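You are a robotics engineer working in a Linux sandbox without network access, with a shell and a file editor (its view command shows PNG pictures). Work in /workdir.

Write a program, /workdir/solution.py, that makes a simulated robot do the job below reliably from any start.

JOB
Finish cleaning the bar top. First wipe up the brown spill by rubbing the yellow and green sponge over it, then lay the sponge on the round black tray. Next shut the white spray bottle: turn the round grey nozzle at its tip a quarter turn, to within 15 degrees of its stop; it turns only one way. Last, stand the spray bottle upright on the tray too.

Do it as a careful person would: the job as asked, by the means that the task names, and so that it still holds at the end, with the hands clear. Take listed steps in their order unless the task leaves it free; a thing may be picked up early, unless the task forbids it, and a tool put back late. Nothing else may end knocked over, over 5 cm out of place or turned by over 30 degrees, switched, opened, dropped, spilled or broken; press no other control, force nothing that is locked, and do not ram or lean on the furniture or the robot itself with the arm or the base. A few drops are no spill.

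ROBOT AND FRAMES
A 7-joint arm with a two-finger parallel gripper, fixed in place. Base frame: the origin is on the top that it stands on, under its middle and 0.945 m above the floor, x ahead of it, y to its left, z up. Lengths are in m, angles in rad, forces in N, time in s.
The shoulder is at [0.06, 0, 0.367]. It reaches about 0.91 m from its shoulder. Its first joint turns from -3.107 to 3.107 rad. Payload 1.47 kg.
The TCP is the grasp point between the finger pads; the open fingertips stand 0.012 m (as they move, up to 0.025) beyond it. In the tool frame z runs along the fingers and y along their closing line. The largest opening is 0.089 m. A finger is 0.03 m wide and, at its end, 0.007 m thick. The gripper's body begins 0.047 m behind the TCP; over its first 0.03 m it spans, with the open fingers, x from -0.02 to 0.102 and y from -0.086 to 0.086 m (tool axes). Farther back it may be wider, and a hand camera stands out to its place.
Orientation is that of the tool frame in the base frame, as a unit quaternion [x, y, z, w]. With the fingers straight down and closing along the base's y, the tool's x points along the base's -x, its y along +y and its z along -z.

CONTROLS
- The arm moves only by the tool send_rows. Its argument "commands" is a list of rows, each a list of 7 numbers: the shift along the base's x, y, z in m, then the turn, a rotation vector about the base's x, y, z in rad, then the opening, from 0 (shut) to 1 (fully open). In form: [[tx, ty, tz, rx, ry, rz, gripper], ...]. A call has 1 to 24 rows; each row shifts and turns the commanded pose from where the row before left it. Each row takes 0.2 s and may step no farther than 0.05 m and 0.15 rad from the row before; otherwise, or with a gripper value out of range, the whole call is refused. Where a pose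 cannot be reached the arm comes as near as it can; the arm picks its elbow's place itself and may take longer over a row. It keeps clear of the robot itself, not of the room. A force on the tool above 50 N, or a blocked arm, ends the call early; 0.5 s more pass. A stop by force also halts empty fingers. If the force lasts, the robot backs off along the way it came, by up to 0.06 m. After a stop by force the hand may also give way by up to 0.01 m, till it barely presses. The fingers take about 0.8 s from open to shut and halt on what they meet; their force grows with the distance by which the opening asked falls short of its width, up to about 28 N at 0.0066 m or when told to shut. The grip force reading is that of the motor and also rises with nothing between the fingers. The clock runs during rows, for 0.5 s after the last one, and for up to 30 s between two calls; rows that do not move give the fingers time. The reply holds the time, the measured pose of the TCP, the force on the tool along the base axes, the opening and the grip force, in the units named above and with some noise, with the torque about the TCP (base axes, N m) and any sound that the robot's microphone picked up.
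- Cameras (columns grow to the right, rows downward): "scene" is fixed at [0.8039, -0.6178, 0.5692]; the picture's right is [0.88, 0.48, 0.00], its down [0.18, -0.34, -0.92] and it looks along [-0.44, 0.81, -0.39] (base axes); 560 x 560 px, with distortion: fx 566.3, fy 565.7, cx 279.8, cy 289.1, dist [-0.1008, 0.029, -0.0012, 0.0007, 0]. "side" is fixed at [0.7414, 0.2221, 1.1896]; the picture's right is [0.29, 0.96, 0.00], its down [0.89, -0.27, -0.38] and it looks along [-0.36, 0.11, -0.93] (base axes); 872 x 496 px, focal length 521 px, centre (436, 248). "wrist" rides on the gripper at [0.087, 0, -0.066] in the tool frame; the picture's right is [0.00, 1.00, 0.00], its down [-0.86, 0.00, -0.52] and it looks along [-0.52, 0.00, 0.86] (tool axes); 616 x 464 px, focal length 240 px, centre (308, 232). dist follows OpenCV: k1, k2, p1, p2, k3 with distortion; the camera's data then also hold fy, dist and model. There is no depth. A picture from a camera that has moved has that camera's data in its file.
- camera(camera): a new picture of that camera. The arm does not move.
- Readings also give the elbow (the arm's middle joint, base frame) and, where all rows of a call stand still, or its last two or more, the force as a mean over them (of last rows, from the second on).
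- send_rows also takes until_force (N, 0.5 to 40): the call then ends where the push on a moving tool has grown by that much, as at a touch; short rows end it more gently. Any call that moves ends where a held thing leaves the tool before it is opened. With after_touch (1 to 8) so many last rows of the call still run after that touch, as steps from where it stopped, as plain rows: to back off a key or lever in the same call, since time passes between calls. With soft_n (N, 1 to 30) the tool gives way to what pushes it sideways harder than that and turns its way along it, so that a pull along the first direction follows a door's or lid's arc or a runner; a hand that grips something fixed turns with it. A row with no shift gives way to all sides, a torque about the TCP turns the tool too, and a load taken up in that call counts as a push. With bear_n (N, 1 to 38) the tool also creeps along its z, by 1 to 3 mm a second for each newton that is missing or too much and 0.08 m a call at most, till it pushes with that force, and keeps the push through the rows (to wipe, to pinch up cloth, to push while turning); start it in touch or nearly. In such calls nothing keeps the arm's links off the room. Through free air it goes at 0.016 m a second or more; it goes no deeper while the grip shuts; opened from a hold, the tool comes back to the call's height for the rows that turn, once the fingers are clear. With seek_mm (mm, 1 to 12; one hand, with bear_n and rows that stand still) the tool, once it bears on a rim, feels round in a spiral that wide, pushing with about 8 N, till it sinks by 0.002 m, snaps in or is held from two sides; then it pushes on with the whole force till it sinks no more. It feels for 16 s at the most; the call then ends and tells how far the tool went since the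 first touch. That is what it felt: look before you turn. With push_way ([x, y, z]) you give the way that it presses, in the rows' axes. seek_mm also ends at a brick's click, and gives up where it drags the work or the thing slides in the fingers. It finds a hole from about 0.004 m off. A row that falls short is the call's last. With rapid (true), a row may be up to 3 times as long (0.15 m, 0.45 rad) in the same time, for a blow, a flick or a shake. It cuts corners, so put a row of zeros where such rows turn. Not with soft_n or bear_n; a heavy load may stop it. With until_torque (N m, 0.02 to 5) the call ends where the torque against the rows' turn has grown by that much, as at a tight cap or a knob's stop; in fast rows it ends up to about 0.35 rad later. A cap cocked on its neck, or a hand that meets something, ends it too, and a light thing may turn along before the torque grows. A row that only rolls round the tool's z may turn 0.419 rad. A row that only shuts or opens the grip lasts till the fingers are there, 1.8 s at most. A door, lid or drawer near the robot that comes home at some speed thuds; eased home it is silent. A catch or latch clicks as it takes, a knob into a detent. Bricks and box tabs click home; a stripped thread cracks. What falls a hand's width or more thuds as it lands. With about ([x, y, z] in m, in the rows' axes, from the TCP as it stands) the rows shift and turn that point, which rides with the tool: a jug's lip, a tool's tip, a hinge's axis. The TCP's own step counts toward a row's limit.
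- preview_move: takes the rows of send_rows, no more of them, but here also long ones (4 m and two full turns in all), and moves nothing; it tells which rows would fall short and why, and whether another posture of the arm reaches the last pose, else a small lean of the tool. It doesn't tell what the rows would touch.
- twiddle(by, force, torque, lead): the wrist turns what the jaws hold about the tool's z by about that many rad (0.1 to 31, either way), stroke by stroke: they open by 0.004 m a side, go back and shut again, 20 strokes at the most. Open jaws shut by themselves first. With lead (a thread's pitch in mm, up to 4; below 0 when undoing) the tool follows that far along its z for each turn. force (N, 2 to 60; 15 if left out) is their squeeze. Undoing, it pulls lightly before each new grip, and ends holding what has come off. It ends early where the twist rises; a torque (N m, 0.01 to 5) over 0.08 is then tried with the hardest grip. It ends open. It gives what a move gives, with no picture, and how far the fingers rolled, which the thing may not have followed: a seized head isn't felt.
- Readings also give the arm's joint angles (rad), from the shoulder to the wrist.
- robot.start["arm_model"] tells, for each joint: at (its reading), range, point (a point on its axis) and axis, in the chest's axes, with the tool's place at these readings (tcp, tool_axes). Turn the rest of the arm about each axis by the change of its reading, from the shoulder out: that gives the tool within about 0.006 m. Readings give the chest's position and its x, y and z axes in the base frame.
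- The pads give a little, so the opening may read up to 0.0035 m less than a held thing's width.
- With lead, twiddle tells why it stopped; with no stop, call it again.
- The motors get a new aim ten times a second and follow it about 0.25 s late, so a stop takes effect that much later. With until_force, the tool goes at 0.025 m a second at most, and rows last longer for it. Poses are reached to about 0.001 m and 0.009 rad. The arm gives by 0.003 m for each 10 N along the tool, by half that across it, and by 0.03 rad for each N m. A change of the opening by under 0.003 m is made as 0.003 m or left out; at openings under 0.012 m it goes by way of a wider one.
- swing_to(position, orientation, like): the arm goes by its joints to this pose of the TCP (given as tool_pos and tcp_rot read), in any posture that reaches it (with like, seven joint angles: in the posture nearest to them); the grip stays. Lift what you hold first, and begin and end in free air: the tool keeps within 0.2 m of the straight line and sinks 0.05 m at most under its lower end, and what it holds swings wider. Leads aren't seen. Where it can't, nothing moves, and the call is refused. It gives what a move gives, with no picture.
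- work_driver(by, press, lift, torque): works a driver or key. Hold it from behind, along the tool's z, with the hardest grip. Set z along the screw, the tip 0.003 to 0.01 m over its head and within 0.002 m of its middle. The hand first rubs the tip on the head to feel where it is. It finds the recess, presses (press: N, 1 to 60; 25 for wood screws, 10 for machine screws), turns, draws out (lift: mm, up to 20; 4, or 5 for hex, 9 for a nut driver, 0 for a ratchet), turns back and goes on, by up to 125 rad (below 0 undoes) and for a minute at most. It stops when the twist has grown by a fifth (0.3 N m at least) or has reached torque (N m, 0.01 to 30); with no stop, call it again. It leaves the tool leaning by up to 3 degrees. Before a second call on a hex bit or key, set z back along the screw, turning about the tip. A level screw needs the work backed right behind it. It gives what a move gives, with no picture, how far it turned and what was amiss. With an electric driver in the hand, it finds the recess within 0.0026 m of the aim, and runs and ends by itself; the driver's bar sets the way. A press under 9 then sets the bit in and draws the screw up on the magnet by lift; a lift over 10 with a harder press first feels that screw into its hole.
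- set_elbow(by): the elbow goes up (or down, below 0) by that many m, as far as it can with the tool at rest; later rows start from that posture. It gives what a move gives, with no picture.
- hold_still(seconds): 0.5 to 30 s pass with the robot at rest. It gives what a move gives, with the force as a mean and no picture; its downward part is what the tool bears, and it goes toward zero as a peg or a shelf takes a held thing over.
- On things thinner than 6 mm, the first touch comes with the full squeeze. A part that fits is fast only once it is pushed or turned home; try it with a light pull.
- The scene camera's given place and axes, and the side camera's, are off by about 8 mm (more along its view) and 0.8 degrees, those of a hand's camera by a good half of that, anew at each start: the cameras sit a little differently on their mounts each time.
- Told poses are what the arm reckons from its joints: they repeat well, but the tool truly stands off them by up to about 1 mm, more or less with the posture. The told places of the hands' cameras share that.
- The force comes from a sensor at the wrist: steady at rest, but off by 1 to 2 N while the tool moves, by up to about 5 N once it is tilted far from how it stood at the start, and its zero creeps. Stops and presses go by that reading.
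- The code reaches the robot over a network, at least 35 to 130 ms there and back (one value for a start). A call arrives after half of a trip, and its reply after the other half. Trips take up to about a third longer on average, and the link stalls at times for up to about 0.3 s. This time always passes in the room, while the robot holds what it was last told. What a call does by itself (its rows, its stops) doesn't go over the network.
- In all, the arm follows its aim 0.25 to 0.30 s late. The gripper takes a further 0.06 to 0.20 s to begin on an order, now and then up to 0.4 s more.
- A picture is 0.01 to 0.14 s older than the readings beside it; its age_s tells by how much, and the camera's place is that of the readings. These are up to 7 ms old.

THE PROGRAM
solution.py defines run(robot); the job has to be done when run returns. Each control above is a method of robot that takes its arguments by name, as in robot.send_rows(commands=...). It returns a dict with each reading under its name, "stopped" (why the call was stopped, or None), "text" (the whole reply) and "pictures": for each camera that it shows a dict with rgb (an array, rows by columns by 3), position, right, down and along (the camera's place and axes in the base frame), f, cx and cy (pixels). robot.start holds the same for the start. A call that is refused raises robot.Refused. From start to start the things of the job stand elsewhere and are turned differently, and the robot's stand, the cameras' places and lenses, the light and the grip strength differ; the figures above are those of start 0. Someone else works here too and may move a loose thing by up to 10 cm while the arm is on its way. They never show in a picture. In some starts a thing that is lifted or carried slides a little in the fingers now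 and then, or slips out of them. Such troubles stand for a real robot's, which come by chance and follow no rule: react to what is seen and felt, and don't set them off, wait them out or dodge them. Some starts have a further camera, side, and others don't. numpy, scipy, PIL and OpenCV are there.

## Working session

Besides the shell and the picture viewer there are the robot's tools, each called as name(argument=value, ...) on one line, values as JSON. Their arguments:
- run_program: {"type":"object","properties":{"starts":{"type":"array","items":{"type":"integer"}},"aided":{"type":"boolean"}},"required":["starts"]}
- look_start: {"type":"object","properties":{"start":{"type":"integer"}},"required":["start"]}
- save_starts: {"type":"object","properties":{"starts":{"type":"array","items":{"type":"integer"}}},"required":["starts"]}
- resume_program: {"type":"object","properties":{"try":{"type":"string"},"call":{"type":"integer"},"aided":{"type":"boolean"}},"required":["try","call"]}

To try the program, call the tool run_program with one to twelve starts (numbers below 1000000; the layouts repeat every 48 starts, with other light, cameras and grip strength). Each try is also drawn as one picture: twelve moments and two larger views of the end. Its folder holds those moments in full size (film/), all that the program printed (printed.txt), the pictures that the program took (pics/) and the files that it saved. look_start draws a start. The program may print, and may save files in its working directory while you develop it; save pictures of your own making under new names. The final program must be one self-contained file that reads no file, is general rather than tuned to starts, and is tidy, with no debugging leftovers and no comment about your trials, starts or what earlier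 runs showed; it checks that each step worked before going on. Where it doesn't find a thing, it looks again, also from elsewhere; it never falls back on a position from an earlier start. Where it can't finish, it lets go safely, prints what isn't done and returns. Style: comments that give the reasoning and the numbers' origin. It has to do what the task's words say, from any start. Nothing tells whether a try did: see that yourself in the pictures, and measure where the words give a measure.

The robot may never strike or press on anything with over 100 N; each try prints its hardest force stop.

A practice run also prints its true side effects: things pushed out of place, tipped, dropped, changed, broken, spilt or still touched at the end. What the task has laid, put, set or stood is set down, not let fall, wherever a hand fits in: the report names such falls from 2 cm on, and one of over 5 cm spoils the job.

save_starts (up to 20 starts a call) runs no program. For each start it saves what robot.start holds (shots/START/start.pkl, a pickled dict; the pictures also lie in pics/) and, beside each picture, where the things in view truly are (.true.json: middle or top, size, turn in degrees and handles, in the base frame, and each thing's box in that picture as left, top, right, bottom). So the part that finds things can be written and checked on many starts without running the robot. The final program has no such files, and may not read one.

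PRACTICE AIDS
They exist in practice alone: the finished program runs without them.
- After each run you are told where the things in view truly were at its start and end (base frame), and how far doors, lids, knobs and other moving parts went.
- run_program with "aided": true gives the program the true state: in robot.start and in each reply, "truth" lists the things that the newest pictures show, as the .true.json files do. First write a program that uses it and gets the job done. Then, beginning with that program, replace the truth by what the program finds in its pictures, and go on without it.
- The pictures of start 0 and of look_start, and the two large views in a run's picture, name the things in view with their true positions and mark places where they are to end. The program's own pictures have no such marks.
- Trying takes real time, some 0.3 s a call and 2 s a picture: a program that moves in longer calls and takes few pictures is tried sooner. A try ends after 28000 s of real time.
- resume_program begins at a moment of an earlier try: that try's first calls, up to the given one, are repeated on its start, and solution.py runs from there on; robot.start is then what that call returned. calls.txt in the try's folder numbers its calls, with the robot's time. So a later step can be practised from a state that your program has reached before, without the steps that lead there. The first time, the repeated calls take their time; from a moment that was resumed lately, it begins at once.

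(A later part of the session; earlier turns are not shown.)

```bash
                     for height, aside in options]
            paths = [[between(hand.pose, pose, s) for s in (0.33, 0.67, 1)] for pose in poses]
            plan = self.plan(paths, [stage] * 3, np.array([0.2 * (h - a) for h, a in options]), from_here=True)
            if plan is not None and len(views) < 2:
                hand.follow([poses[plan.index]])
                self.check_sponge()
                views.append(hand.picture())
        return find_spill(views, self.spill)

    def lay_sponge(self):
        """Lay the sponge on the half of the tray that is away from the bottle."""
        hand, room = self.hand, self.room
        if self.holds != "sponge":
            self.take_sponge()
        tray = room.tray
        away = np.arctan2(*(tray.place - room.bottle.place)[1::-1])
        options = list(product(np.radians([0, 45, -45, 90, -90]), np.radians([0, 40, -40, 80, -80])))
        goals = [Thing((tray.place + 0.075 * heading(away + side)) * [1, 1, 0] + TRAY_FLOOR * EZ,
                       self.held_thing().yaw + turned) for side, turned in options]
        costs = np.array([0.004 * abs(side) + 0.003 * abs(turned) for side, turned in options])
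        goal = self.carry_sponge(goals, costs, lambda goal: [goal])
        self.see_tray()
        if level_distance(goal.place, room.tray.place) > TRAY_FLAT - 0.055:
            raise Trouble("the tray has been moved")
        pose = holding(goal, self.grip)
        hand.move([shifted(pose, 0.018 * EZ)])
        hand.follow([shifted(pose, -0.002 * EZ)], speed=0.015, until_force=2.5)
        self.sponge, self.holds = goal, ""
        hand.grip(0.08)
        hand.move([shifted(hand.pose, 0.07 * EZ)])
        self.see_sponge()
        if not self.sponge_on_tray():
            raise Trouble("the sponge does not lie on the tray")

    def sponge_on_tray(self):
        return (self.sponge.rest in ("flat", "flipped")
                and level_distance(self.sponge.place, self.room.tray.place) < TRAY_FLAT - 0.03)

    def see_tray(self):
        self.room.tray = find_tray([self.hand.picture()], self.room.tray) or self.room.tray

    # ------------------------------------------------------------ the bottle

    def study_bottle(self):
        """Fix the bottle's pose from two close views that show the trigger;
        gives the angle that the nozzle has still to turn, or None if unclear."""
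        room = self.room
        self.hand.grip(NOZZLE_GAP)
        for _ in range(3):
            bottle, views = room.bottle, []
            poses, sides = camera_poses(bottle.to_base([-0.025, 0, 0.24]), (0.19, 0.23), (30, 50),
                                        bottle.yaw + np.pi + np.radians(np.arange(-140, 141, 20)))
            costs = 0.006 * abs(abs(wrap(sides - bottle.yaw)) - np.radians(105))
            while len(views) < 2:
                view, index = self.look_from(poses, costs)
                views.append(view)
                found = fit_bottle(views, bottle)
                if found is None:
                    break
                room.bottle = bottle = found
                costs = costs + 0.04 * np.maximum(0, 1.2 - abs(wrap(sides - sides[index])))
            else:
                return nozzle_angle(views, bottle)
            room.bottle = find_bottle(views[-1:]) or self.relocate(find_bottle, bottle, "bottle")
        raise Trouble("the bottle's pose is unclear")

    def bottle_in_place(self):
        """Whether a picture from here shows the bottle where it is thought to be."""
        before = self.room.bottle
        found = fit_bottle([self.hand.picture()], before)
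        nozzle = [NOZZLE_ROOT, 0, 0]
        return found is not None and level_distance(found.to_base(nozzle), before.to_base(nozzle)) < 0.004

    def shut_nozzle(self):
        """Turn the nozzle till its OFF label is on top."""
        for _ in range(6):
            angle = self.study_bottle()
            if angle is None:
                raise Trouble("the nozzle's labels could not be read")
            if angle < np.radians(8):
                return
            # Where the arm cannot swing through it all, it takes a second grip.
            for share in (1, 1 / 2, 1 / 3):
                if self.turn_nozzle(angle * share):
                    break
            else:
                raise Trouble("the nozzle is out of reach")
        raise Trouble("the nozzle does not follow the fingers")

    def turn_nozzle(self, angle):
        """One stroke, anticlockwise as seen from the front, which is the way from
        the OFF label to the top. False if the arm cannot make it."""
        hand, bottle, paths, costs = self.hand, self.room.bottle, [], []
        # The closing line never goes past upright, to keep off the trigger.
        firsts = np.linspace(angle - np.pi / 2, np.pi / 2, int((np.pi - angle) / 0.25) + 1)
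        for slant, first, flip in product(np.radians([90, 68, 45, 22, 0]), firsts, (1, -1)):
            arc = [holding(bottle, nozzle_grip(slant, roll, flip)) for roll in np.linspace(first, first - angle, 9)]
            paths.append([backed_off(arc[0], 0.05)] + arc + [backed_off(arc[-1], 0.05)])
            costs.append(0.008 * abs(np.sin(2 * slant)) + 0.004 * abs(first - angle / 2) + 0.003 * (flip < 0))
        plan = self.plan(paths, [Stage(NOZZLE_GAP, touch="bottle")] * 11, np.array(costs))
        if plan is None:
            return False
        ready, *arc, done = paths[plan.index]
        hand.grip(NOZZLE_GAP)
        hand.travel(plan.posture)
        hand.move([ready])
        if not self.bottle_in_place():
            return True
        hand.move([arc[0]], speed=0.04)
        if self.bottle_in_place():
            hand.move([arc[0]])
            hand.grip(0)
            if abs(hand.gap - 2 * NOZZLE_RADIUS) < 0.004:
                hand.follow(arc[1:], spin=0.3, origin=arc[0])
            hand.grip(NOZZLE_GAP)
        hand.move([backed_off(hand.pose, 0.05)], speed=0.05)
        return True

    def bottle_goals(self):
        """Places on the tray's level part, clear of the sponge."""
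        tray = self.room.tray.place * [1, 1, 0] + TRAY_FLOOR * EZ
        away = np.arctan2(*(tray - self.sponge.place)[1::-1])
        places = [tray + radius * heading(away + side)
                  for radius, side in ((0.06, 0), (0.075, 0.7), (0.075, -0.7), (0.09, 0))]
        return [p for p in places if level_distance(p, self.sponge.place) > 0.115] or places[-1:]

    def stand_bottle(self):
        """Carry the bottle by its neck, level and low, and set it on the tray."""
        hand, room = self.hand, self.room
        bottle, paths, costs, options = room.bottle, [], [], []
        for (grip, cost), place, turned in product(zip(*neck_grips()), self.bottle_goals()[:3],
                                                   np.radians([0, 40, -40, 80, -80, 120, -120])):
            goal = Thing(place, bottle.yaw + turned)
            pose, last = holding(bottle, grip), holding(goal, grip)
            paths.append([backed_off(pose, 0.07), pose] + carry_path(bottle, goal, grip)
                         + [last, backed_off(last, 0.07)])
            costs.append(cost + 0.003 * abs(turned) + 0.03 * level_distance(place, bottle.place))
            options.append((grip, goal))
        load = held_balls(BOTTLE_BALLS[:6] * [0, 0, 1, 1] + [0, 0, 0, 0.0], neck_grips()[0][0])
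        stages = ([Stage(NECK_GAP, touch="bottle")] * 2 + [Stage(NECK_GAP, load, carrying_bottle=True)] * 8
                  + [Stage(NECK_GAP, carrying_bottle=True)])
        plan = self.plan(paths, stages, np.array(costs))
        if plan is None:
            raise Trouble("no way to carry the bottle to the tray")
        (ready, pose, *carry, last, _), (grip, goal) = paths[plan.index], options[plan.index]
        hand.grip(NECK_GAP)
        hand.travel(plan.posture)
        if not self.bottle_in_place():
            self.study_bottle()
            raise Trouble("the bottle has been moved")
        hand.move([pose], speed=0.04)
        empty = hand.load()
        hand.grip(0)
        if abs(hand.gap - 0.031) > 0.005:
            hand.grip(NECK_GAP)
            hand.move([ready], speed=0.05)
            self.study_bottle()
            raise Trouble("the fingers missed the bottle's neck")
        self.grip, self.holds = grip, "bottle"
        hand.move(carry[:1], speed=0.05)
        weight = hand.load() - empty
        hand.move(carry[1:], speed=0.08, spin=0.35)
        self.see_tray()
        hand.move([shifted(last, 0.014 * EZ)], speed=0.04)
        hand.follow([shifted(last, -0.006 * EZ)], speed=0.01, until_force=0.7 * weight)
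        self.holds, room.bottle = "", goal
        hand.grip(NECK_GAP)
        hand.move([backed_off(hand.pose, 0.07)], speed=0.05)
        self.bottle_in_place()


def run(robot):
    job = Job(robot)
    job.survey()
    for step in (job.wipe, job.lay_sponge, job.shut_nozzle, job.stand_bottle):
        for _ in range(3):
            try:
                step()
                break
            except Trouble as trouble:
                print(step.__name__, trouble)
E
sed -i 's/^from typing/from itertools import product\nfrom typing/' p00_head.py
cat > stub.py <<'E'
import pickle,time
np.set_printoptions(precision=3,suppress=True,linewidth=200)
TRUTH={};LOG=[];SP=[0]
class Mount:
    def calibrate(s,v):return True
class View:
    def __init__(s,*a):pass
def find_tray(v,near=None):return Thing(np.array(TRUTH['round tray']['centre'])*[1,1,0])
def find_bottle(v):w=TW(TRUTH);return Thing(w.b,w.by)
def fit_bottle(v,g):
    b=find_bottle(v);return b if level_distance(b.place,g.place)<.02 else None
def find_sponge(v):w=TW(TRUTH);return Thing(w.s,w.sy)
def find_spill(v,near=None):
    if near is not None:return None
    return TW(TRUTH).spill+.056*heading(np.arange(20)*np.pi/10)
def nozzle_angle(v,b):return np.radians(TRUTH['spray bottle nozzle']['now'])
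def map_bar(v,room,sp,spill):
    w=TW(TRUTH);P=np.stack(np.indices(Room.GRID_SHAPE),-1)*Room.GRID_STEP+Room.GRID_LOW
    return None,np.stack([w.clutter(p) for p in P])
E
cat > spy.py <<'E'
import pickle,time,sys
np.set_printoptions(precision=3,suppress=True,linewidth=200)
if 'TRUTH' not in globals():TRUTH={}
LOG=[]
def _truth(r):
    for t in r.get('truth',[]) or []:
        o=TRUTH.get(t['name'])
        if o and t['name']!='ice cube' and 'nozzle' not in t['name'] and 'trigger' not in t['name'] and np.linalg.norm(np.array(o['centre'])-t['centre'])>.01:print('      TRUTH moved',t['name'],o['centre'],'->',t['centre'],t.get('tilt',''))
        TRUTH[t['name']]=t
class Spy:
    def __init__(s,r):s.r=r;s.start=r.start;s.Refused=r.Refused;_truth(r.start);s.last=r.start;s.n=0
    def __getattr__(s,name):
        def f(**k):
            r=getattr(s.r,name)(**k);s.n+=1;_truth(r)
            fr=sys._getframe(1);names=[]
            while fr is not None and len(names)<3:
                if type(fr.f_locals.get('self')).__name__=='Job':names.append(fr.f_code.co_name)
                fr=fr.f_back
            who='<'.join(names)
            if name=='camera':
                LOG.append(dict(n=s.n,who=who,pic={a:b for a,b in r['pictures'][k['camera']].items() if a!='rgb'},png=cv2.imencode('.png',r['pictures'][k['camera']]['rgb'])[1],q=s.last['joint angles'],gap=s.last['finger_gap'],truth=dict(TRUTH),seen=[t['name'] for t in r.get('truth',[]) or []]));print(s.n,who,'PIC',len(LOG)-1)
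            else:
                s.last=r
                extra=[l[:120] for l in r['text'].split('\n') if not l.startswith(('t:','tool_pos','tcp_rot','ft_f','wrist_t','finger_g','gripper_f','joint a','elbow','chest','joints allow','mean force','stopped in'))]
                if name!='hold_still' or extra:print(s.n,who,name,'t',r['t'],r['tool_pos'],'F',r['ft_force'],'gap',r['finger_gap'],r['gripper_force'],'dq %.2f'%abs(np.array(r['joint angles'])-k['like']).max() if 'like' in k else '',(r['stopped'] or '')[:70],extra or '')
            return r
        return f
_run=run
_plan=Room.plan
def _p(self,paths,stages,now,costs=0.0,start=None):
    t=time.time();r=_plan(self,paths,stages,now,costs,start);print('    plan',sys._getframe(2).f_code.co_name,len(paths),r and (int(r.index),round(float(r.clearance),3),r.posture),'%.1fs'%(time.time()-t));return r
Room.plan=_p
def run(robot):
    try:_run(Spy(robot))
    finally:
        pickle.dump(dict(log=LOG,start={k:v for k,v in robot.start.items() if k!='pictures'}),open('log.pkl','wb'))
        print('\n'*3+'.'*2500)
E
cat > fake.py <<'E'
# kinematic stand-in for the robot, for planner tests
from common import *
import copy
class Fake:
    class Refused(Exception):pass
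    def __init__(s,n):
        d,T=load(n);s.T=T;s.start=dict(d,truth=list(T.values()));s.A=Arm(d);s.q=np.array(d['joint angles']);s.gap=.089;s.t=0;s.W=TW(T);s.sp=Thing(s.W.s,s.W.sy);s.b=Thing(s.W.b,s.W.by);s.noz=90.;s.hold=None;s.minc=9
    def rep(s,st=None):
        p,R=s.A.pose(s.q)
        return {'t':round(s.t,1),'tool_pos':np.round(p,4).tolist(),'tcp_rot':Rotation.from_matrix(R).as_quat().tolist(),'joint angles':s.q.tolist(),'finger_gap':s.gap,'gripper_force':8 if s.hold else 0,'ft_force':[0,0,-8 if s.hold=='b' and p[2]>.2 else 0],'stopped':st,'text':'t:'}
    def truth(s):
        T=copy.deepcopy(s.T);T['sponge']['centre']=(s.sp.place+[0,0,.016]).tolist();T['sponge']['corners']=s.sp.to_base([[.045,.03,0],[-.045,.03,0],[-.045,-.03,0],[.045,-.03,0]]).tolist()
        T['spray bottle']['centre']=s.b.to_base([-.005,0,.135]).tolist();T['spray bottle']['yaw']=np.degrees(s.b.yaw);T['spray bottle nozzle']['now']=s.noz
        return list(T.values())
    def camera(s,camera):return {'pictures':{'wrist':{'rgb':np.zeros((2,2,3),np.uint8)}},'truth':s.truth()}
    def hold_still(s,seconds):s.t+=seconds;return s.rep()
    def swing_to(s,position,orientation,like):
        for q in np.linspace(s.q,like,8)[1:]:s.go(q)
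        s.t+=1.7;return s.rep()
    def go(s,q,drag=False):
        p0,R0=s.A.pose(s.q);s.q=np.array(q);p,R=s.A.pose(q);M=R@R0.T;dy=np.arctan2(M[1,0],M[0,0])
        mv=lambda t:Thing(p+M@(t.place-p0),t.yaw+dy)
        if s.hold=='s' or drag:s.sp=mv(s.sp)
        if s.hold=='b':s.b=mv(s.b)
        if s.hold=='n':s.noz+=np.degrees(Rotation.from_matrix(M).as_rotvec()@heading(s.b.yaw))
    def send_rows(s,commands,**k):
        for c in commands:
            p,R=s.A.pose(s.q);c=np.array(c);w=c[6]*.089
            if w<.04 and not s.hold:
                if np.linalg.norm(p-s.sp.place)<.05 and w>.03:s.hold='s'
                elif w==0:s.hold='b' if p[2]<.22 else 'n'
            if w>.04:s.hold=None
            s.gap={'b':.031,'n':.024}.get(s.hold,w)
            q,e=s.A.step(s.q,p+c[:3],Rotation.from_rotvec(c[3:6]).as_matrix()@R,5);s.go(q,'bear_n' in k and not s.hold);s.t+=.2
            if e>.002 or s.A.slack(q)<0:return s.rep('short')
        s.t+=.5;return s.rep()
E
cat > t5.py <<'E'
import sys,io,contextlib,traceback
exec(''.join(open(f).read() for f in 'p00_head.py p10_arm.py p20_room.py truthworld.py stub.py p40_hand.py p50_job.py spy.py fake.py'.split()))
for n in eval(sys.argv[1]):
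    t=time.time();TRUTH.clear();F=Fake(n);o=io.StringIO()
    with contextlib.redirect_stdout(o):
        try:run(F)
        except Exception:print('EXC',traceback.format_exc()[-600:])
    open(f'/tmp/fake{n}.txt','w').write(o.getvalue())
    L=o.getvalue().split('\n');bad=[l for l in L if l.startswith(('wipe','lay_','shut_','stand_','EXC')) or 'Error' in l]
    pl=[(l.split()[1][:9],l.split()[4].strip(',')) for l in L if l.startswith('    plan') and 'None' not in l and 'look_from' not in l and 'spill_left' not in l]
    print(n,'%.0fs sim %.0f'%(time.time()-t,F.t),'swings',sum('swing_to' in l for l in L),'noz %.0f'%F.noz,' '.join(a[:5]+b[1:] for a,b in pl),bad,flush=True)
E
export OMP_NUM_THREADS=1 OPENBLAS_NUM_THREADS=1; (python3 t5.py 'range(0,48,2)' > /tmp/a.txt 2>&1 &  python3 t5.py 'range(1,48,2)' > /tmp/b.txt 2>&1; wait) ; sort -n /tmp/a.txt /tmp/b.txt | cut -c1-260
```

```text
0 7s sim 124 swings 37 noz 0 plan_.022 carry.036 turn_.055 stand.038 ['wipe no way to carry the sponge', 'wipe no way to carry the sponge', 'wipe no way to carry the sponge']
1 7s sim 153 swings 32 noz 0 plan_.051 press.055 plan_.055 carry.055 carry.036 turn_.055 stand.043 []
2 8s sim 152 swings 32 noz -0 plan_.055 press.047 plan_.055 carry.055 carry.036 turn_.055 stand.044 []
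3 8s sim 140 swings 28 noz 0 plan_.043 carry.042 carry.036 turn_.055 stand.044 []
4 5s sim 159 swings 39 noz 0 plan_.055 carry.055 carry.036 turn_.055 stand.042 []
5 7s sim 158 swings 34 noz -0 plan_.053 carry.055 carry.036 turn_.055 turn_.055 stand.044 []
6 9s sim 172 swings 38 noz 0 plan_.039 plan_.055 press.031 plan_.039 plan_.055 press.045 plan_.055 carry.055 carry.036 turn_.055 stand.038 []
7 8s sim 160 swings 35 noz 0 plan_.04 plan_.055 press.035 plan_.055 carry.055 carry.036 turn_.055 stand.042 []
8 9s sim 176 swings 43 noz 0 plan_.055 press.029 plan_.055 press.022 plan_.055 carry.055 carry.036 turn_.055 stand.034 []
9 9s sim 165 swings 32 noz -0 plan_.035 plan_.055 press.027 plan_.055 carry.055 carry.036 turn_.055 turn_.055 stand.044 []
10 8s sim 161 swings 36 noz 0 plan_.055 press.055 plan_.055 carry.055 carry.036 turn_.055 stand.042 []
11 9s sim 148 swings 34 noz 0 plan_.055 carry.055 carry.036 turn_.055 stand.043 []
12 7s sim 143 swings 32 noz -0 plan_.055 carry.055 carry.036 turn_.055 stand.038 []
13 7s sim 163 swings 36 noz 0 plan_.05 press.055 plan_.055 carry.055 carry.036 turn_.055 stand.024 []
14 7s sim 137 swings 28 noz -0 plan_.055 carry.055 carry.036 turn_.055 stand.039 []
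15 7s sim 146 swings 32 noz 0 plan_.055 carry.054 carry.036 turn_.055 stand.041 []
16 5s sim 143 swings 30 noz -0 plan_.055 carry.053 carry.036 turn_.055 stand.023 []
17 6s sim 136 swings 26 noz -0 plan_.055 carry.055 carry.036 turn_.055 stand.032 []
18 8s sim 146 swings 35 noz 0 plan_.055 carry.055 carry.02 carry.053 turn_.055 stand.043 []
19 7s sim 175 swings 41 noz 0 plan_.055 press.032 plan_.047 press.047 plan_.055 carry.055 carry.036 turn_.055 stand.033 []
20 7s sim 147 swings 34 noz 0 plan_.055 carry.055 carry.036 turn_.055 stand.042 []
21 7s sim 152 swings 30 noz -0 plan_.04 press.055 plan_.038 carry.038 carry.036 turn_.055 stand.03 []
22 10s sim 100 swings 32 noz 0 turn_.055 stand.041 ['wipe no place from which the sponge could be gripped', 'wipe no place from which the sponge could be gripped', 'wipe no place from which the sponge could be gripped', 'lay_sponge no place from which the spon
23 6s sim 155 swings 37 noz 0 plan_.055 carry.055 carry.036 turn_.055 stand.042 []
24 7s sim 154 swings 33 noz -0 plan_.055 press.055 plan_.055 carry.055 carry.036 turn_.055 stand.042 []
25 7s sim 150 swings 30 noz 0 plan_.055 press.055 plan_.055 carry.055 carry.036 turn_.055 stand.039 []
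26 7s sim 180 swings 50 noz 0 plan_.048 press.051 plan_.049 carry.029 carry.036 turn_.055 stand.042 []
27 7s sim 141 swings 29 noz 0 plan_.044 carry.055 carry.036 turn_.055 stand.04 []
28 8s sim 145 swings 33 noz -0 plan_.055 carry.055 carry.036 turn_.055 stand.038 []
29 7s sim 143 swings 31 noz 0 plan_.055 carry.055 carry.036 turn_.055 stand.042 []
30 7s sim 155 swings 32 noz -0 plan_.055 carry.055 carry.036 turn_.055 turn_.055 stand.044 []
31 6s sim 156 swings 33 noz 0 plan_.055 press.055 plan_.055 carry.055 carry.036 turn_.055 stand.029 []
32 8s sim 154 swings 33 noz -0 plan_.055 carry.055 carry.036 turn_.055 turn_.055 stand.041 []
33 8s sim 139 swings 29 noz -0 plan_.055 carry.055 carry.036 turn_.055 stand.042 []
34 7s sim 152 swings 35 noz 0 plan_.055 carry.054 carry.036 turn_.055 stand.041 []
35 6s sim 152 swings 32 noz 0 plan_.053 press.025 plan_.055 carry.05 carry.036 turn_.055 stand.038 []
36 6s sim 148 swings 34 noz -0 plan_.055 carry.055 carry.036 turn_.055 stand.042 []
37 10s sim 185 swings 51 noz 0 plan_.055 press.055 plan_.055 carry.055 carry.036 turn_.055 stand.042 []
38 7s sim 159 swings 34 noz 0 plan_.055 press.042 plan_.055 carry.055 carry.036 turn_.055 stand.041 []
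39 9s sim 162 swings 37 noz 0 plan_.054 press.055 plan_.055 carry.055 carry.036 turn_.055 stand.038 []
40 6s sim 149 swings 29 noz 0 plan_.055 press.055 plan_.055 carry.055 carry.036 turn_.055 stand.042 []
41 8s sim 169 swings 40 noz 0 plan_.028 plan_.055 press.055 plan_.055 carry.051 carry.036 turn_.055 stand.038 []
42 7s sim 152 swings 32 noz 0 plan_.055 press.055 plan_.055 carry.055 carry.036 turn_.055 stand.042 []
43 8s sim 151 swings 31 noz 0 plan_.055 press.055 plan_.055 carry.055 carry.036 turn_.055 stand.039 []
44 8s sim 156 swings 33 noz 0 plan_.055 press.035 plan_.055 carry.055 carry.036 turn_.055 stand.038 []
45 6s sim 150 swings 34 noz -0 plan_.055 carry.054 carry.036 turn_.055 stand.042 []
46 9s sim 150 swings 31 noz 0 plan_.055 press.055 plan_.055 carry.055 carry.036 turn_.055 stand.042 []
47 7s sim 160 swings 37 noz 0 plan_.053 press.055 plan_.053 carry.053 carry.036 turn_.055 stand.042 []
```

```bash
cd /workdir; ls; ls dev; wc -l dev/p*.py dev/stub.py dev/spy.py dev/truthworld.py; cat dev/p00_head.py dev/p10_arm.py
```

```text
dev
pics
runs
shots
solution.py
start0
b.png
c.png
carve.npz
carve.py
common.py
e1.py
e2.py
e3.py
explib.py
expplan.py
fake.py
kin0.py
log.pkl
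o.png
ortho.py
p00_head.py
p10_arm.py
p20_room.py
p40_hand.py
p50_job.py
rect.py
scene0.png
scene1.png
scene2.png
scene3.png
sheet.py
showc.py
side0.png
side1.png
spy.py
stub.py
t1.py
t2.py
t3.py
t4.py
t5.py
truthworld.py
v.png
    9 dev/p00_head.py
  179 dev/p10_arm.py
  213 dev/p20_room.py
  126 dev/p40_hand.py
  562 dev/p50_job.py
   19 dev/stub.py
   37 dev/spy.py
   19 dev/truthworld.py
 1164 total
from functools import cached_property
from itertools import product
from typing import NamedTuple

import cv2
import numpy as np
from scipy import ndimage, optimize
from scipy.spatial.transform import Rotation

# ---------------------------------------------------------------- geometry

EX, EY, EZ = np.eye(3)


def unit(v):
    v = np.asarray(v, float)
    return v / np.linalg.norm(v, axis=-1, keepdims=True)


def heading(angle):
    """Level unit vector at this angle from the base's x."""
    angle = np.asarray(angle, float)
    return np.stack([np.cos(angle), np.sin(angle), 0 * angle], -1)


def turn(axis, angle):
    """Rotation matrices about one axis, for one angle or an array of them."""
    x, y, z = unit(axis)
    k = np.array([[0, -z, y], [z, 0, -x], [-y, x, 0]])
    angle = np.asarray(angle, float)[..., None, None]
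    return np.eye(3) + np.sin(angle) * k + (1 - np.cos(angle)) * (k @ k)


def tool_frame(along, closing):
    """Tool orientation from the fingers' direction and their closing line."""
    z = unit(along)
    y = unit(closing - z * (z @ closing))
    return np.column_stack([np.cross(y, z), y, z])


def apply(rot, v):
    return (rot @ np.asarray(v)[..., None])[..., 0]


def transposed(rot):
    return np.swapaxes(rot, -1, -2)


def wrap(angle, period=2 * np.pi):
    return (angle + period / 2) % period - period / 2


# ---------------------------------------------------------------- the arm

# robot.start["arm_model"] turned back to all readings zero: the arm then points
# straight up and its joints turn about z, y, z, y, z, y, z.
UPPER_ARM = np.array([0.0525, 0, 0.293])     # shoulder to elbow
FOREARM = np.array([-0.0775, 0, 0.3425])     # elbow to wrist
WRIST_TO_TCP = np.array([-0.076, 0, 0.2467])
TOOL_AT_ZERO = np.diag([-1.0, -1.0, 1.0])
STRETCHED = 0.40                             # joint 4 with the elbow straight

# Balls (x, y, z, radius) round each link's outline as the fixed cameras see it,
# from the shoulder (links 2, 3), the elbow (4) or the wrist (5, 6).
LINK_BALLS = {
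    2: [(0, .075, 0, .058), (0, .075, .06, .056), (0, .075, .115, .056), (0, 0, .115, .052)],
    3: [(0, 0, .17, .052), (0, 0, .225, .052), (.02, .015, .27, .056), (.0525, .025, .293, .056)],
    4: [(0, -.075, 0, .056), (0, -.025, 0, .054), (-.04, -.075, .042, .054),
        (-.0775, -.07, .085, .052), (-.0775, -.015, .09, .054), (-.0775, 0, .14, .05)],
    5: [(0, 0, -.16, .05), (0, -.025, -.115, .048), (0, -.05, -.075, .046),
        (0, -.058, -.04, .044), (0, -.052, 0, .048)],
    6: [(0, .02, 0, .052), (-.04, .012, 0, .052), (-.076, 0, 0, .05), (-.076, 0, .045, .047),
        (-.076, 0, .09, .044)],
}
# The gripper's body and its camera, in the tool frame.
BODY_BALLS = [(0, .018, -.115, .04), (0, -.018, -.115, .04), (0, .025, -.078, .03),
              (0, -.025, -.078, .03), (.05, 0, -.105, .022),
              (.087, .008, -.076, .024), (.087, -.008, -.076, .024)]
MAX_GAP = 0.089
FINGER_WIDTH = 0.03


def fingertip(gap):
    """How far the tips stand beyond the TCP: each finger rides on a 0.055 m
    link, which gives the stated 0.012 m when open and 0.025 m near shut."""
    return np.sqrt(0.055 ** 2 - (0.0355 - (MAX_GAP - gap) / 2) ** 2) - 0.030


def hand_balls(gap):
    """Balls round the hand, in the tool frame, at this opening."""
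    tip = fingertip(gap)
    balls = list(BODY_BALLS)
    for side in (-1, 1):
        balls += [(x, side * (gap / 2 + .004), tip - back, .007)
                  for x in (-.009, .009) for back in (.006, .02, .034)]
        balls += [(0, side * (gap / 2 + .014), tip - .048, .018),
                  (0, side * (gap / 2 + .024), tip - .066, .02),
                  (0, side * (gap / 4 + .04), -.08, .02)]
    return np.array(balls)


class Arm:
    """Kinematics, for whole arrays of postures at once."""

    def __init__(self, start):
        self.shoulder = np.array(start["chest position"]) + start["arm_model"]["point"][1]
        self.low, self.high = np.array(start["arm_model"]["range"]).T

    def links(self, q):
        """Each link's orientation, a point on each joint's axis, and the TCP."""
        rots = [turn(EZ, q[..., 0])]
        for i in range(1, 7):
            rots.append(rots[-1] @ turn(EY if i % 2 else EZ, q[..., i]))
        shoulder = self.shoulder + 0 * q[..., :3]
        elbow = shoulder + rots[2] @ UPPER_ARM
        wrist = elbow + rots[3] @ FOREARM
        tcp = wrist + rots[5] @ WRIST_TO_TCP
        return rots, [shoulder, shoulder, shoulder, elbow, wrist, wrist, tcp]

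    def pose(self, q):
        rots, points = self.links(np.asarray(q, float))
        return points[6], rots[6] @ TOOL_AT_ZERO

    def balls(self, q, hand):
        """Centres and radii of all balls: the links' first, then those of `hand`."""
        rots, points = self.links(q)
        parts = [(rots[k - 1], points[k - 1], np.array(b)) for k, b in LINK_BALLS.items()]
        parts.append((rots[6] @ TOOL_AT_ZERO, points[6], hand))
        centres = [p[..., None, :] + b[:, :3] @ transposed(r) for r, p, b in parts]
        return np.concatenate(centres, -2), np.concatenate([b[:, 3] for _, _, b in parts])

    def slack(self, q):
        """Angle left to the nearest joint limit or to the straight elbow."""
        return np.minimum(np.minimum(q - self.low, self.high - q).min(-1), q[..., 3] - STRETCHED)

    def postures(self, pos, rot, count=48):
        """Postures for each of the poses, and the index of the pose of each.
        Joint 7 is sampled. It fixes the wrist, whose distance fixes joint 4;
        the elbow then swings round till axes 5 and 6 are square."""
        pos, rot = np.reshape(pos, (-1, 3)), np.reshape(rot, (-1, 3, 3))
        index = np.repeat(np.arange(len(pos)), count)
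        q7 = np.tile(np.linspace(self.low[6], self.high[6], count + 2)[1:-1], len(pos))
        r6 = rot[index] @ TOOL_AT_ZERO @ turn(EZ, -q7)
        reach = pos[index] - r6 @ WRIST_TO_TCP - self.shoulder
        a, b = np.linalg.norm(UPPER_ARM), np.linalg.norm(FOREARM)
        cosine = ((reach ** 2).sum(1) - a * a - b * b) / (2 * a * b)
        index, q7, r6, reach, cosine = (v[abs(cosine) < 1] for v in (index, q7, r6, reach, cosine))
        q4 = STRETCHED + np.arccos(cosine)
        bend = turn(EY, q4)
        own = unit(UPPER_ARM + bend @ FOREARM)
        own_up = np.cross(own, EY)
        line, axis5, axis6 = unit(reach), bend[:, :, 2], r6[:, :, 1]
        lean = (axis6 * line).sum(1)
        across = unit(axis6 - lean[:, None] * line)
        swing = -(axis5 * own).sum(1) * lean / ((axis5 * own_up).sum(1) * np.sqrt(1 - lean ** 2))
        found = []
        for side in (-1, 1):
            rest = side * np.sqrt(np.maximum(0, 1 - swing ** 2))
            up = swing[:, None] * across + rest[:, None] * np.cross(line, across)
            r3 = (np.stack([line, np.cross(up, line), up], -1)
                  @ np.stack([own, EY + 0 * own, own_up], -2))
            m = transposed(r3 @ bend) @ r6
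            q5, q6 = np.arctan2(-m[:, 0, 1], m[:, 1, 1]), np.arctan2(-m[:, 2, 0], m[:, 2, 2])
            for s in (-1, 1):
                found.append(np.column_stack([
                    np.arctan2(s * r3[:, 1, 2], s * r3[:, 0, 2]),
                    s * np.arccos(np.clip(r3[:, 2, 2], -1, 1)),
                    np.arctan2(s * r3[:, 2, 1], -s * r3[:, 2, 0]), q4, q5, q6, q7]))
        q, index = np.concatenate(found), np.tile(index, 4)
        good = np.tile(abs(swing) < 1, 4) & (self.slack(q) > 0)
        return q[good], index[good]

    def step(self, q, pos, rot, rounds=3):
        """Go on to a nearby pose with the least joint motion, as rows do.
        Gives the new postures and how far each falls short."""
        for last in [False] * rounds + [True]:
            rots, points = self.links(q)
            m = rot @ transposed(rots[6] @ TOOL_AT_ZERO)
            spin = np.stack([m[..., 2, 1] - m[..., 1, 2], m[..., 0, 2] - m[..., 2, 0],
                             m[..., 1, 0] - m[..., 0, 1]], -1) / 2
            miss = np.concatenate([pos - points[6], 0.3 * spin], -1)
            if last:
                return q, np.linalg.norm(miss, axis=-1)
            axes = np.stack([r[..., 1 if i % 2 else 2] for i, r in enumerate(rots)], -2)
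            levers = points[6][..., None, :] - np.stack(points, -2)
            jac = np.concatenate([np.cross(axes, levers), 0.3 * axes], -1)
            gram = transposed(jac) @ jac + 2e-5 * np.eye(6)
            q = q + np.clip((jac @ np.linalg.solve(gram, miss[..., None]))[..., 0], -0.4, 0.4)
```

```bash
cd /workdir; cat dev/p20_room.py dev/p40_hand.py
```

```text
# ---------------------------------------------------------------- the things

# Sizes of the job's things, measured from rectified close views.
SPONGE = np.array([0.09, 0.06, 0.032])
SCOURER = 0.007                  # thickness of its green layer
TRAY_RADIUS, TRAY_RIM, TRAY_FLOOR = 0.175, 0.024, 0.004
TRAY_FLAT = 0.15                 # radius of the level part
# The bottle's frame: origin on the bar under the neck, x from nozzle to tail.
NOZZLE_Z, NOZZLE_RADIUS = 0.259, 0.012
NOZZLE_TIP, NOZZLE_ROOT = -0.0605, -0.046
NECK_Z, COLLAR_Z = 0.19, 0.216
BOTTLE_BOXES = np.array([        # body, shoulder, neck, head, trigger and tail
    [(-.052, -.029, 0), (.052, .029, .115)], [(-.036, -.024, 0), (.036, .024, .15)],
    [(-.02, -.018, 0), (.02, .018, .228)], [(-.061, -.012, .238), (.042, .012, .271)],
    [(-.05, -.006, .198), (.042, .006, .24)]])
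BOTTLE_BALLS = np.array([(x, 0, z, .031) for x in (-.024, .024) for z in (.031, .07, .11)]
                        + [(-.04, 0, .25, .022), (.02, 0, .25, .022)])
# The robot's own stand: the plate it is bolted to, and the camera pole on it.
PLATE = np.array([(-0.135, -0.135, 0.0), (0.15, 0.22, 0.102)])
POLE, POLE_RADIUS, COLUMN_RADIUS = np.array([-0.1, 0.17]), 0.04, 0.06
TALLEST = 0.36                   # nothing on the bar is taller than a spirit bottle


class Thing(NamedTuple):
    """Something that rests on the bar or the tray."""
    place: np.ndarray            # middle of its underside
    yaw: float = 0.0
    rest: str = "flat"           # for the sponge: which face it lies on

    def to_base(self, points):
        return self.place + np.asarray(points) @ turn(EZ, self.yaw).T

    def to_own(self, points):
        return (points - self.place) @ turn(EZ, self.yaw)


def level_distance(a, b):
    return np.linalg.norm((np.asarray(a) - b)[..., :2], axis=-1)


def box_distance(points, low, high):
    out = np.maximum(low - points, points - high)
    return np.linalg.norm(np.maximum(out, 0), axis=-1) + np.minimum(out.max(-1), 0)


# ---------------------------------------------------------------- planning

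N_LINK = sum(len(balls) for balls in LINK_BALLS.values())
N_UPPER = len(LINK_BALLS[2]) + len(LINK_BALLS[3])
N_BODY = N_LINK + len(BODY_BALLS)
# The hand's place is known to a millimetre or two, the elbow's only to about
# 0.02 m, so the hand's clearance counts for that much more.
HAND_BONUS = 0.02
ROOMY = 0.055                    # more clearance than this earns nothing
TIGHT = 0.022                    # less than this rules a plan out
MIN_SLACK = 0.16                 # nearer a limit, rows start to shift the elbow


class Trouble(Exception):
    """A step did not work; it may be tried again after a new look."""


class Stage(NamedTuple):
    """The state of the hand at one pose of a plan."""
    gap: float
    held: np.ndarray = np.zeros((0, 4))   # balls round a held thing, tool frame
    touch: str = ""                       # "bar" or "bottle": what fingers may touch
    carrying_bottle: bool = False


class Plan(NamedTuple):
    index: int                   # which of the candidate paths
    posture: np.ndarray          # at its first pose
    clearance: float


class Room:
    """What the arm must keep clear of, and plans that do so."""

    GRID_LOW, GRID_STEP = np.array([-0.3, -1.05, 0.0]), 0.01
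    GRID_SHAPE = (146, 211, 46)

    def __init__(self, arm):
        self.arm = arm
        self.clutter = None      # grid of distances, once the bar has been surveyed
        self.bottle = self.tray = None
        self.random = np.random.default_rng(0)

    def clutter_distance(self, points):
        if self.clutter is None:
            return np.hypot(np.maximum(points[..., 2] - TALLEST, 0),
                            np.maximum(0.25 - level_distance(points, self.arm.shoulder), 0))
        cells = np.moveaxis((points - self.GRID_LOW) / self.GRID_STEP, -1, 0)
        above = np.maximum(cells[2] - self.GRID_SHAPE[2] + 1, 0) * self.GRID_STEP
        return ndimage.map_coordinates(self.clutter, cells, order=1, mode="nearest") + above

    def fixed_distance(self, points):
        """Distance to everything but the bar top, the bottle and the arm."""
        d = np.minimum(self.clutter_distance(points), box_distance(points, *PLATE))
        d = np.minimum(d, np.linalg.norm(points[..., :2] - POLE, axis=-1) - POLE_RADIUS)
        if self.tray is not None:
            off_rim = abs(level_distance(points, self.tray.place) - TRAY_RADIUS + 0.008) - 0.008
            d = np.minimum(d, np.hypot(np.maximum(off_rim, 0),
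                                       np.maximum(points[..., 2] - TRAY_RIM, 0)))
        return d

    def bottle_distance(self, points):
        own = self.bottle.to_own(points)
        return np.min([box_distance(own, *box) for box in BOTTLE_BOXES], 0)

    def clearance(self, q, stage):
        """The least clearance of arm, hand and load, for each posture."""
        centre, radius = self.arm.balls(q, np.vstack([hand_balls(stage.gap), stage.held]))
        d = self.fixed_distance(centre)
        upto = N_BODY if stage.touch == "bar" or stage.carrying_bottle else None
        d[..., :upto] = np.minimum(d[..., :upto], centre[..., :upto, 2])
        if self.bottle is not None and not stage.carrying_bottle:
            upto = N_BODY if stage.touch == "bottle" else None
            d[..., :upto] = np.minimum(d[..., :upto], self.bottle_distance(centre[..., :upto, :]))
        outer = centre[..., N_UPPER:, :]
        column = np.hypot(level_distance(outer, self.arm.shoulder),
                          np.maximum(outer[..., 2] - self.arm.shoulder[2], 0)) - COLUMN_RADIUS
        d[..., N_UPPER:] = np.minimum(d[..., N_UPPER:], column)
        d[..., N_LINK:] += HAND_BONUS
        # The upper arm against the wrist and all beyond it.
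        first = N_LINK - len(LINK_BALLS[6])
        apart = np.linalg.norm(centre[..., first:, None, :] - centre[..., None, :N_UPPER, :], axis=-1)
        d[..., first:] = np.minimum(d[..., first:], (apart - radius[:N_UPPER]).min(-1))
        return (d - radius).min(-1)

    def plan(self, paths, stages, now, costs=0.0, start=None):
        """The best of several tool paths (lists of poses, one per stage) and
        the posture to begin it in, or None. Each is followed from many
        postures, or from `start` alone. Clearance counts most, then room in the
        joints, then nearness to the posture `now`; `costs` are in metres."""
        pos = np.array([[p for p, _ in path] for path in paths])
        rot = np.array([[r for _, r in path] for path in paths])
        if start is None:
            first, index = self.arm.postures(pos[:, 0], rot[:, 0])
        else:
            first, index = np.tile(start, (len(paths), 1)), np.arange(len(paths))
        q, slack, clear = first, self.arm.slack(first), np.full(len(first), ROOMY)
        least_slack = MIN_SLACK if start is None else MIN_SLACK / 2
        for k, stage in enumerate(stages):
            q, miss = self.arm.step(q, pos[index, k], rot[index, k])
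            slack = np.minimum(slack, np.where(miss < 0.001, self.arm.slack(q), 0))
            first, index, q, slack, clear = (
                v[slack > least_slack] for v in (first, index, q, slack, clear))
            if len(q):
                clear = np.minimum(clear, self.clearance(q, stage))
            first, index, q, slack, clear = (
                v[clear > (TIGHT if start is None else TIGHT / 2)]
                for v in (first, index, q, slack, clear))
            if not len(q):
                return None
        merit = (clear + 0.04 * np.minimum(slack, 0.45) - (costs + np.zeros(len(paths)))[index]
                 - 0.003 * np.linalg.norm(first - now, axis=1))
        best = merit.argmax()
        return Plan(index[best], first[best], clear[best])

    def route(self, start, goal, stage):
        """Postures between which the joints can move linearly in free air
        (two random trees, grown till they meet, then pulled straight)."""
        ends = np.array([start, goal])
        at_ends = self.clearance(ends, stage) - 0.004
        end_slack = min(0.08, self.arm.slack(ends).min() - 0.01)

        def last_free(a, b):
            """The share of the way from a to b that is free."""
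            share = np.linspace(0, 1, int(abs(a - b).max() / 0.04) + 2)
            q = a + share[:, None] * (b - a)
            # Ask for 0.045 m, and for less only next to an end that has less.
            from_ends = np.linalg.norm(q[:, None] - ends, axis=-1)
            need = np.minimum(0.045, (at_ends + 0.025 * from_ends).min(1))
            bad = (self.clearance(q, stage) < need) | (self.arm.slack(q) < end_slack)
            return share[max(bad.argmax() - 2, 0)] if bad.any() else 1.0

        trees = [[[start]], [[goal]]]            # each node is its way from the root
        way = [start, goal] if last_free(start, goal) == 1 else None
        for k in range(1500):
            if way:
                break
            aim = (start + self.random.random() * (goal - start)
                   + self.random.normal(size=7) * min(0.3 + k / 60, 1.5))
            aim = np.clip(aim, self.arm.low + 0.1, self.arm.high - 0.1)
            reached = []
            for tree in (trees[k % 2], trees[1 - k % 2]):
                node = min(tree, key=lambda n: np.abs(n[-1] - aim).sum())
                share = last_free(node[-1], aim)
                if share == 0:
                    break
                aim = node[-1] + share * (aim - node[-1])
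                tree.append(node + [aim])
                reached.append(tree[-1])
            if len(reached) == 2 and share == 1:
                way = reached[k % 2] + reached[1 - k % 2][-2::-1]
        if not way:
            raise Trouble("no free way for the arm")
        for _ in range(60):
            if len(way) == 2:
                break
            i, j = sorted(self.random.choice(len(way) - 1, 2, replace=False))
            a, b = (way[n] + self.random.choice([0, 0.5, 1]) * (way[n + 1] - way[n]) for n in (i, j))
            if last_free(a, b) == 1:
                way = way[:i + 1] + [a, b] + way[j + 1:]
                way = [q for n, q in enumerate(way) if n == 0 or abs(q - way[n - 1]).max() > 1e-9]
        kept = [0]
        while kept[-1] < len(way) - 1:
            kept.append(next(j for j in range(len(way) - 1, kept[-1], -1)
                             if j == kept[-1] + 1 or last_free(way[kept[-1]], way[j]) == 1))
        return [way[j] for j in kept[1:]]


# ---------------------------------------------------------------- moving

def between(a, b, share):
    """The pose that far along the straight way from pose a to pose b."""
    spin = Rotation.from_matrix(b[1] @ a[1].T).as_rotvec()
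    return a[0] + share * (b[0] - a[0]), Rotation.from_rotvec(share * spin).as_matrix() @ a[1]


def pose_change(a, b):
    return b[0] - a[0], Rotation.from_matrix(b[1] @ a[1].T).as_rotvec()


def shifted(pose, by):
    return pose[0] + by, pose[1]


def backed_off(pose, distance):
    return shifted(pose, -distance * pose[1][:, 2])


class Hand:
    """The robot's controls, in terms of poses, postures and openings."""

    ROW_TIME = 0.2

    def __init__(self, robot, arm, room):
        self.robot, self.arm, self.room = robot, arm, room
        self.reading = robot.start
        self.opening = MAX_GAP
        self.mount = Mount()

    @property
    def pose(self):
        return (np.array(self.reading["tool_pos"]),
                Rotation.from_quat(self.reading["tcp_rot"]).as_matrix())

    @property
    def posture(self):
        return np.array(self.reading["joint angles"])

    @property
    def gap(self):
        return self.reading["finger_gap"]

    @property
    def squeeze(self):
        return self.reading["gripper_force"]

    def call(self, control, **arguments):
        try:
            self.reading = getattr(self.robot, control)(**arguments)
        except self.robot.Refused as refusal:
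            raise Trouble(f"{control} was refused: {refusal}") from refusal
        return self.reading["stopped"]

    def send(self, steps, **options):
        """Run rows of shift and turn; gives the reason if they ended early."""
        rows = [[*map(float, step), self.opening / MAX_GAP] for step in steps]
        for first in range(0, len(rows), 24):
            stopped = self.call("send_rows", commands=rows[first:first + 24], **options)
            if stopped:
                return stopped
        return None

    def follow(self, poses, speed=0.1, spin=0.45, origin=None, **options):
        """Go straight from pose to pose, at these speeds (m/s, rad/s). With
        `origin` the steps are taken as if the tool began there."""
        steps = []
        for a, b in zip([origin or self.pose] + list(poses), poses):
            shift, twist = pose_change(a, b)
            seconds = max(np.linalg.norm(shift) / speed, np.linalg.norm(twist) / spin)
            count = int(seconds / self.ROW_TIME) + 1
            steps += [np.concatenate([shift, twist]) / count] * count
        return self.send(steps, **options)

    def move(self, poses, **options):
        """Like follow, where nothing should end the move early."""
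        stopped = self.follow(poses, **options)
        if stopped:
            raise Trouble(f"a move ended early: {stopped}")

    def grip(self, opening):
        if opening != self.opening or abs(self.gap - opening) > 0.004:
            self.opening = opening
            self.send(np.zeros((2, 6)))

    def load(self):
        """The downward force on the tool, as a mean at rest."""
        return -np.mean([self.rest()["ft_force"][2] for _ in range(2)])

    def rest(self):
        self.call("hold_still", seconds=0.5)
        return self.reading

    def travel(self, goal, stage=None):
        """Bring the arm into a posture through free air. Short swings keep
        the robot on the planned line; if it strays, the way is planned anew."""
        stage = stage or Stage(self.gap)
        for _ in range(4):
            if abs(self.posture - goal).max() < 0.01:
                return
            if all(self.swing(corner) for corner in self.room.route(self.posture, goal, stage)):
                return
        raise Trouble("the arm does not take the planned posture")

    def swing(self, goal):
        start = self.posture
        weights = np.array([1, 1, 1, 1, 0.7, 0.7, 0.4])   # wrist joints sweep less
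        count = int((abs(goal - start) * weights).max() / 0.7) + 1
        for q in np.linspace(start, goal, count + 1)[1:]:
            pos, rot = self.arm.pose(q)
            stopped = self.call("swing_to", position=pos.tolist(), like=q.tolist(),
                                orientation=Rotation.from_matrix(rot).as_quat().tolist())
            if stopped:
                raise Trouble(f"a swing ended early: {stopped}")
            if abs(self.posture - q).max() > 0.25:
                return False
        return True

    def picture(self):
        """A view from the hand camera, once the arm has settled."""
        self.rest()
        picture = self.robot.camera(camera="wrist")["pictures"]["wrist"]
        return View(picture, self.mount, self.arm.balls(self.posture, hand_balls(self.gap)))
```

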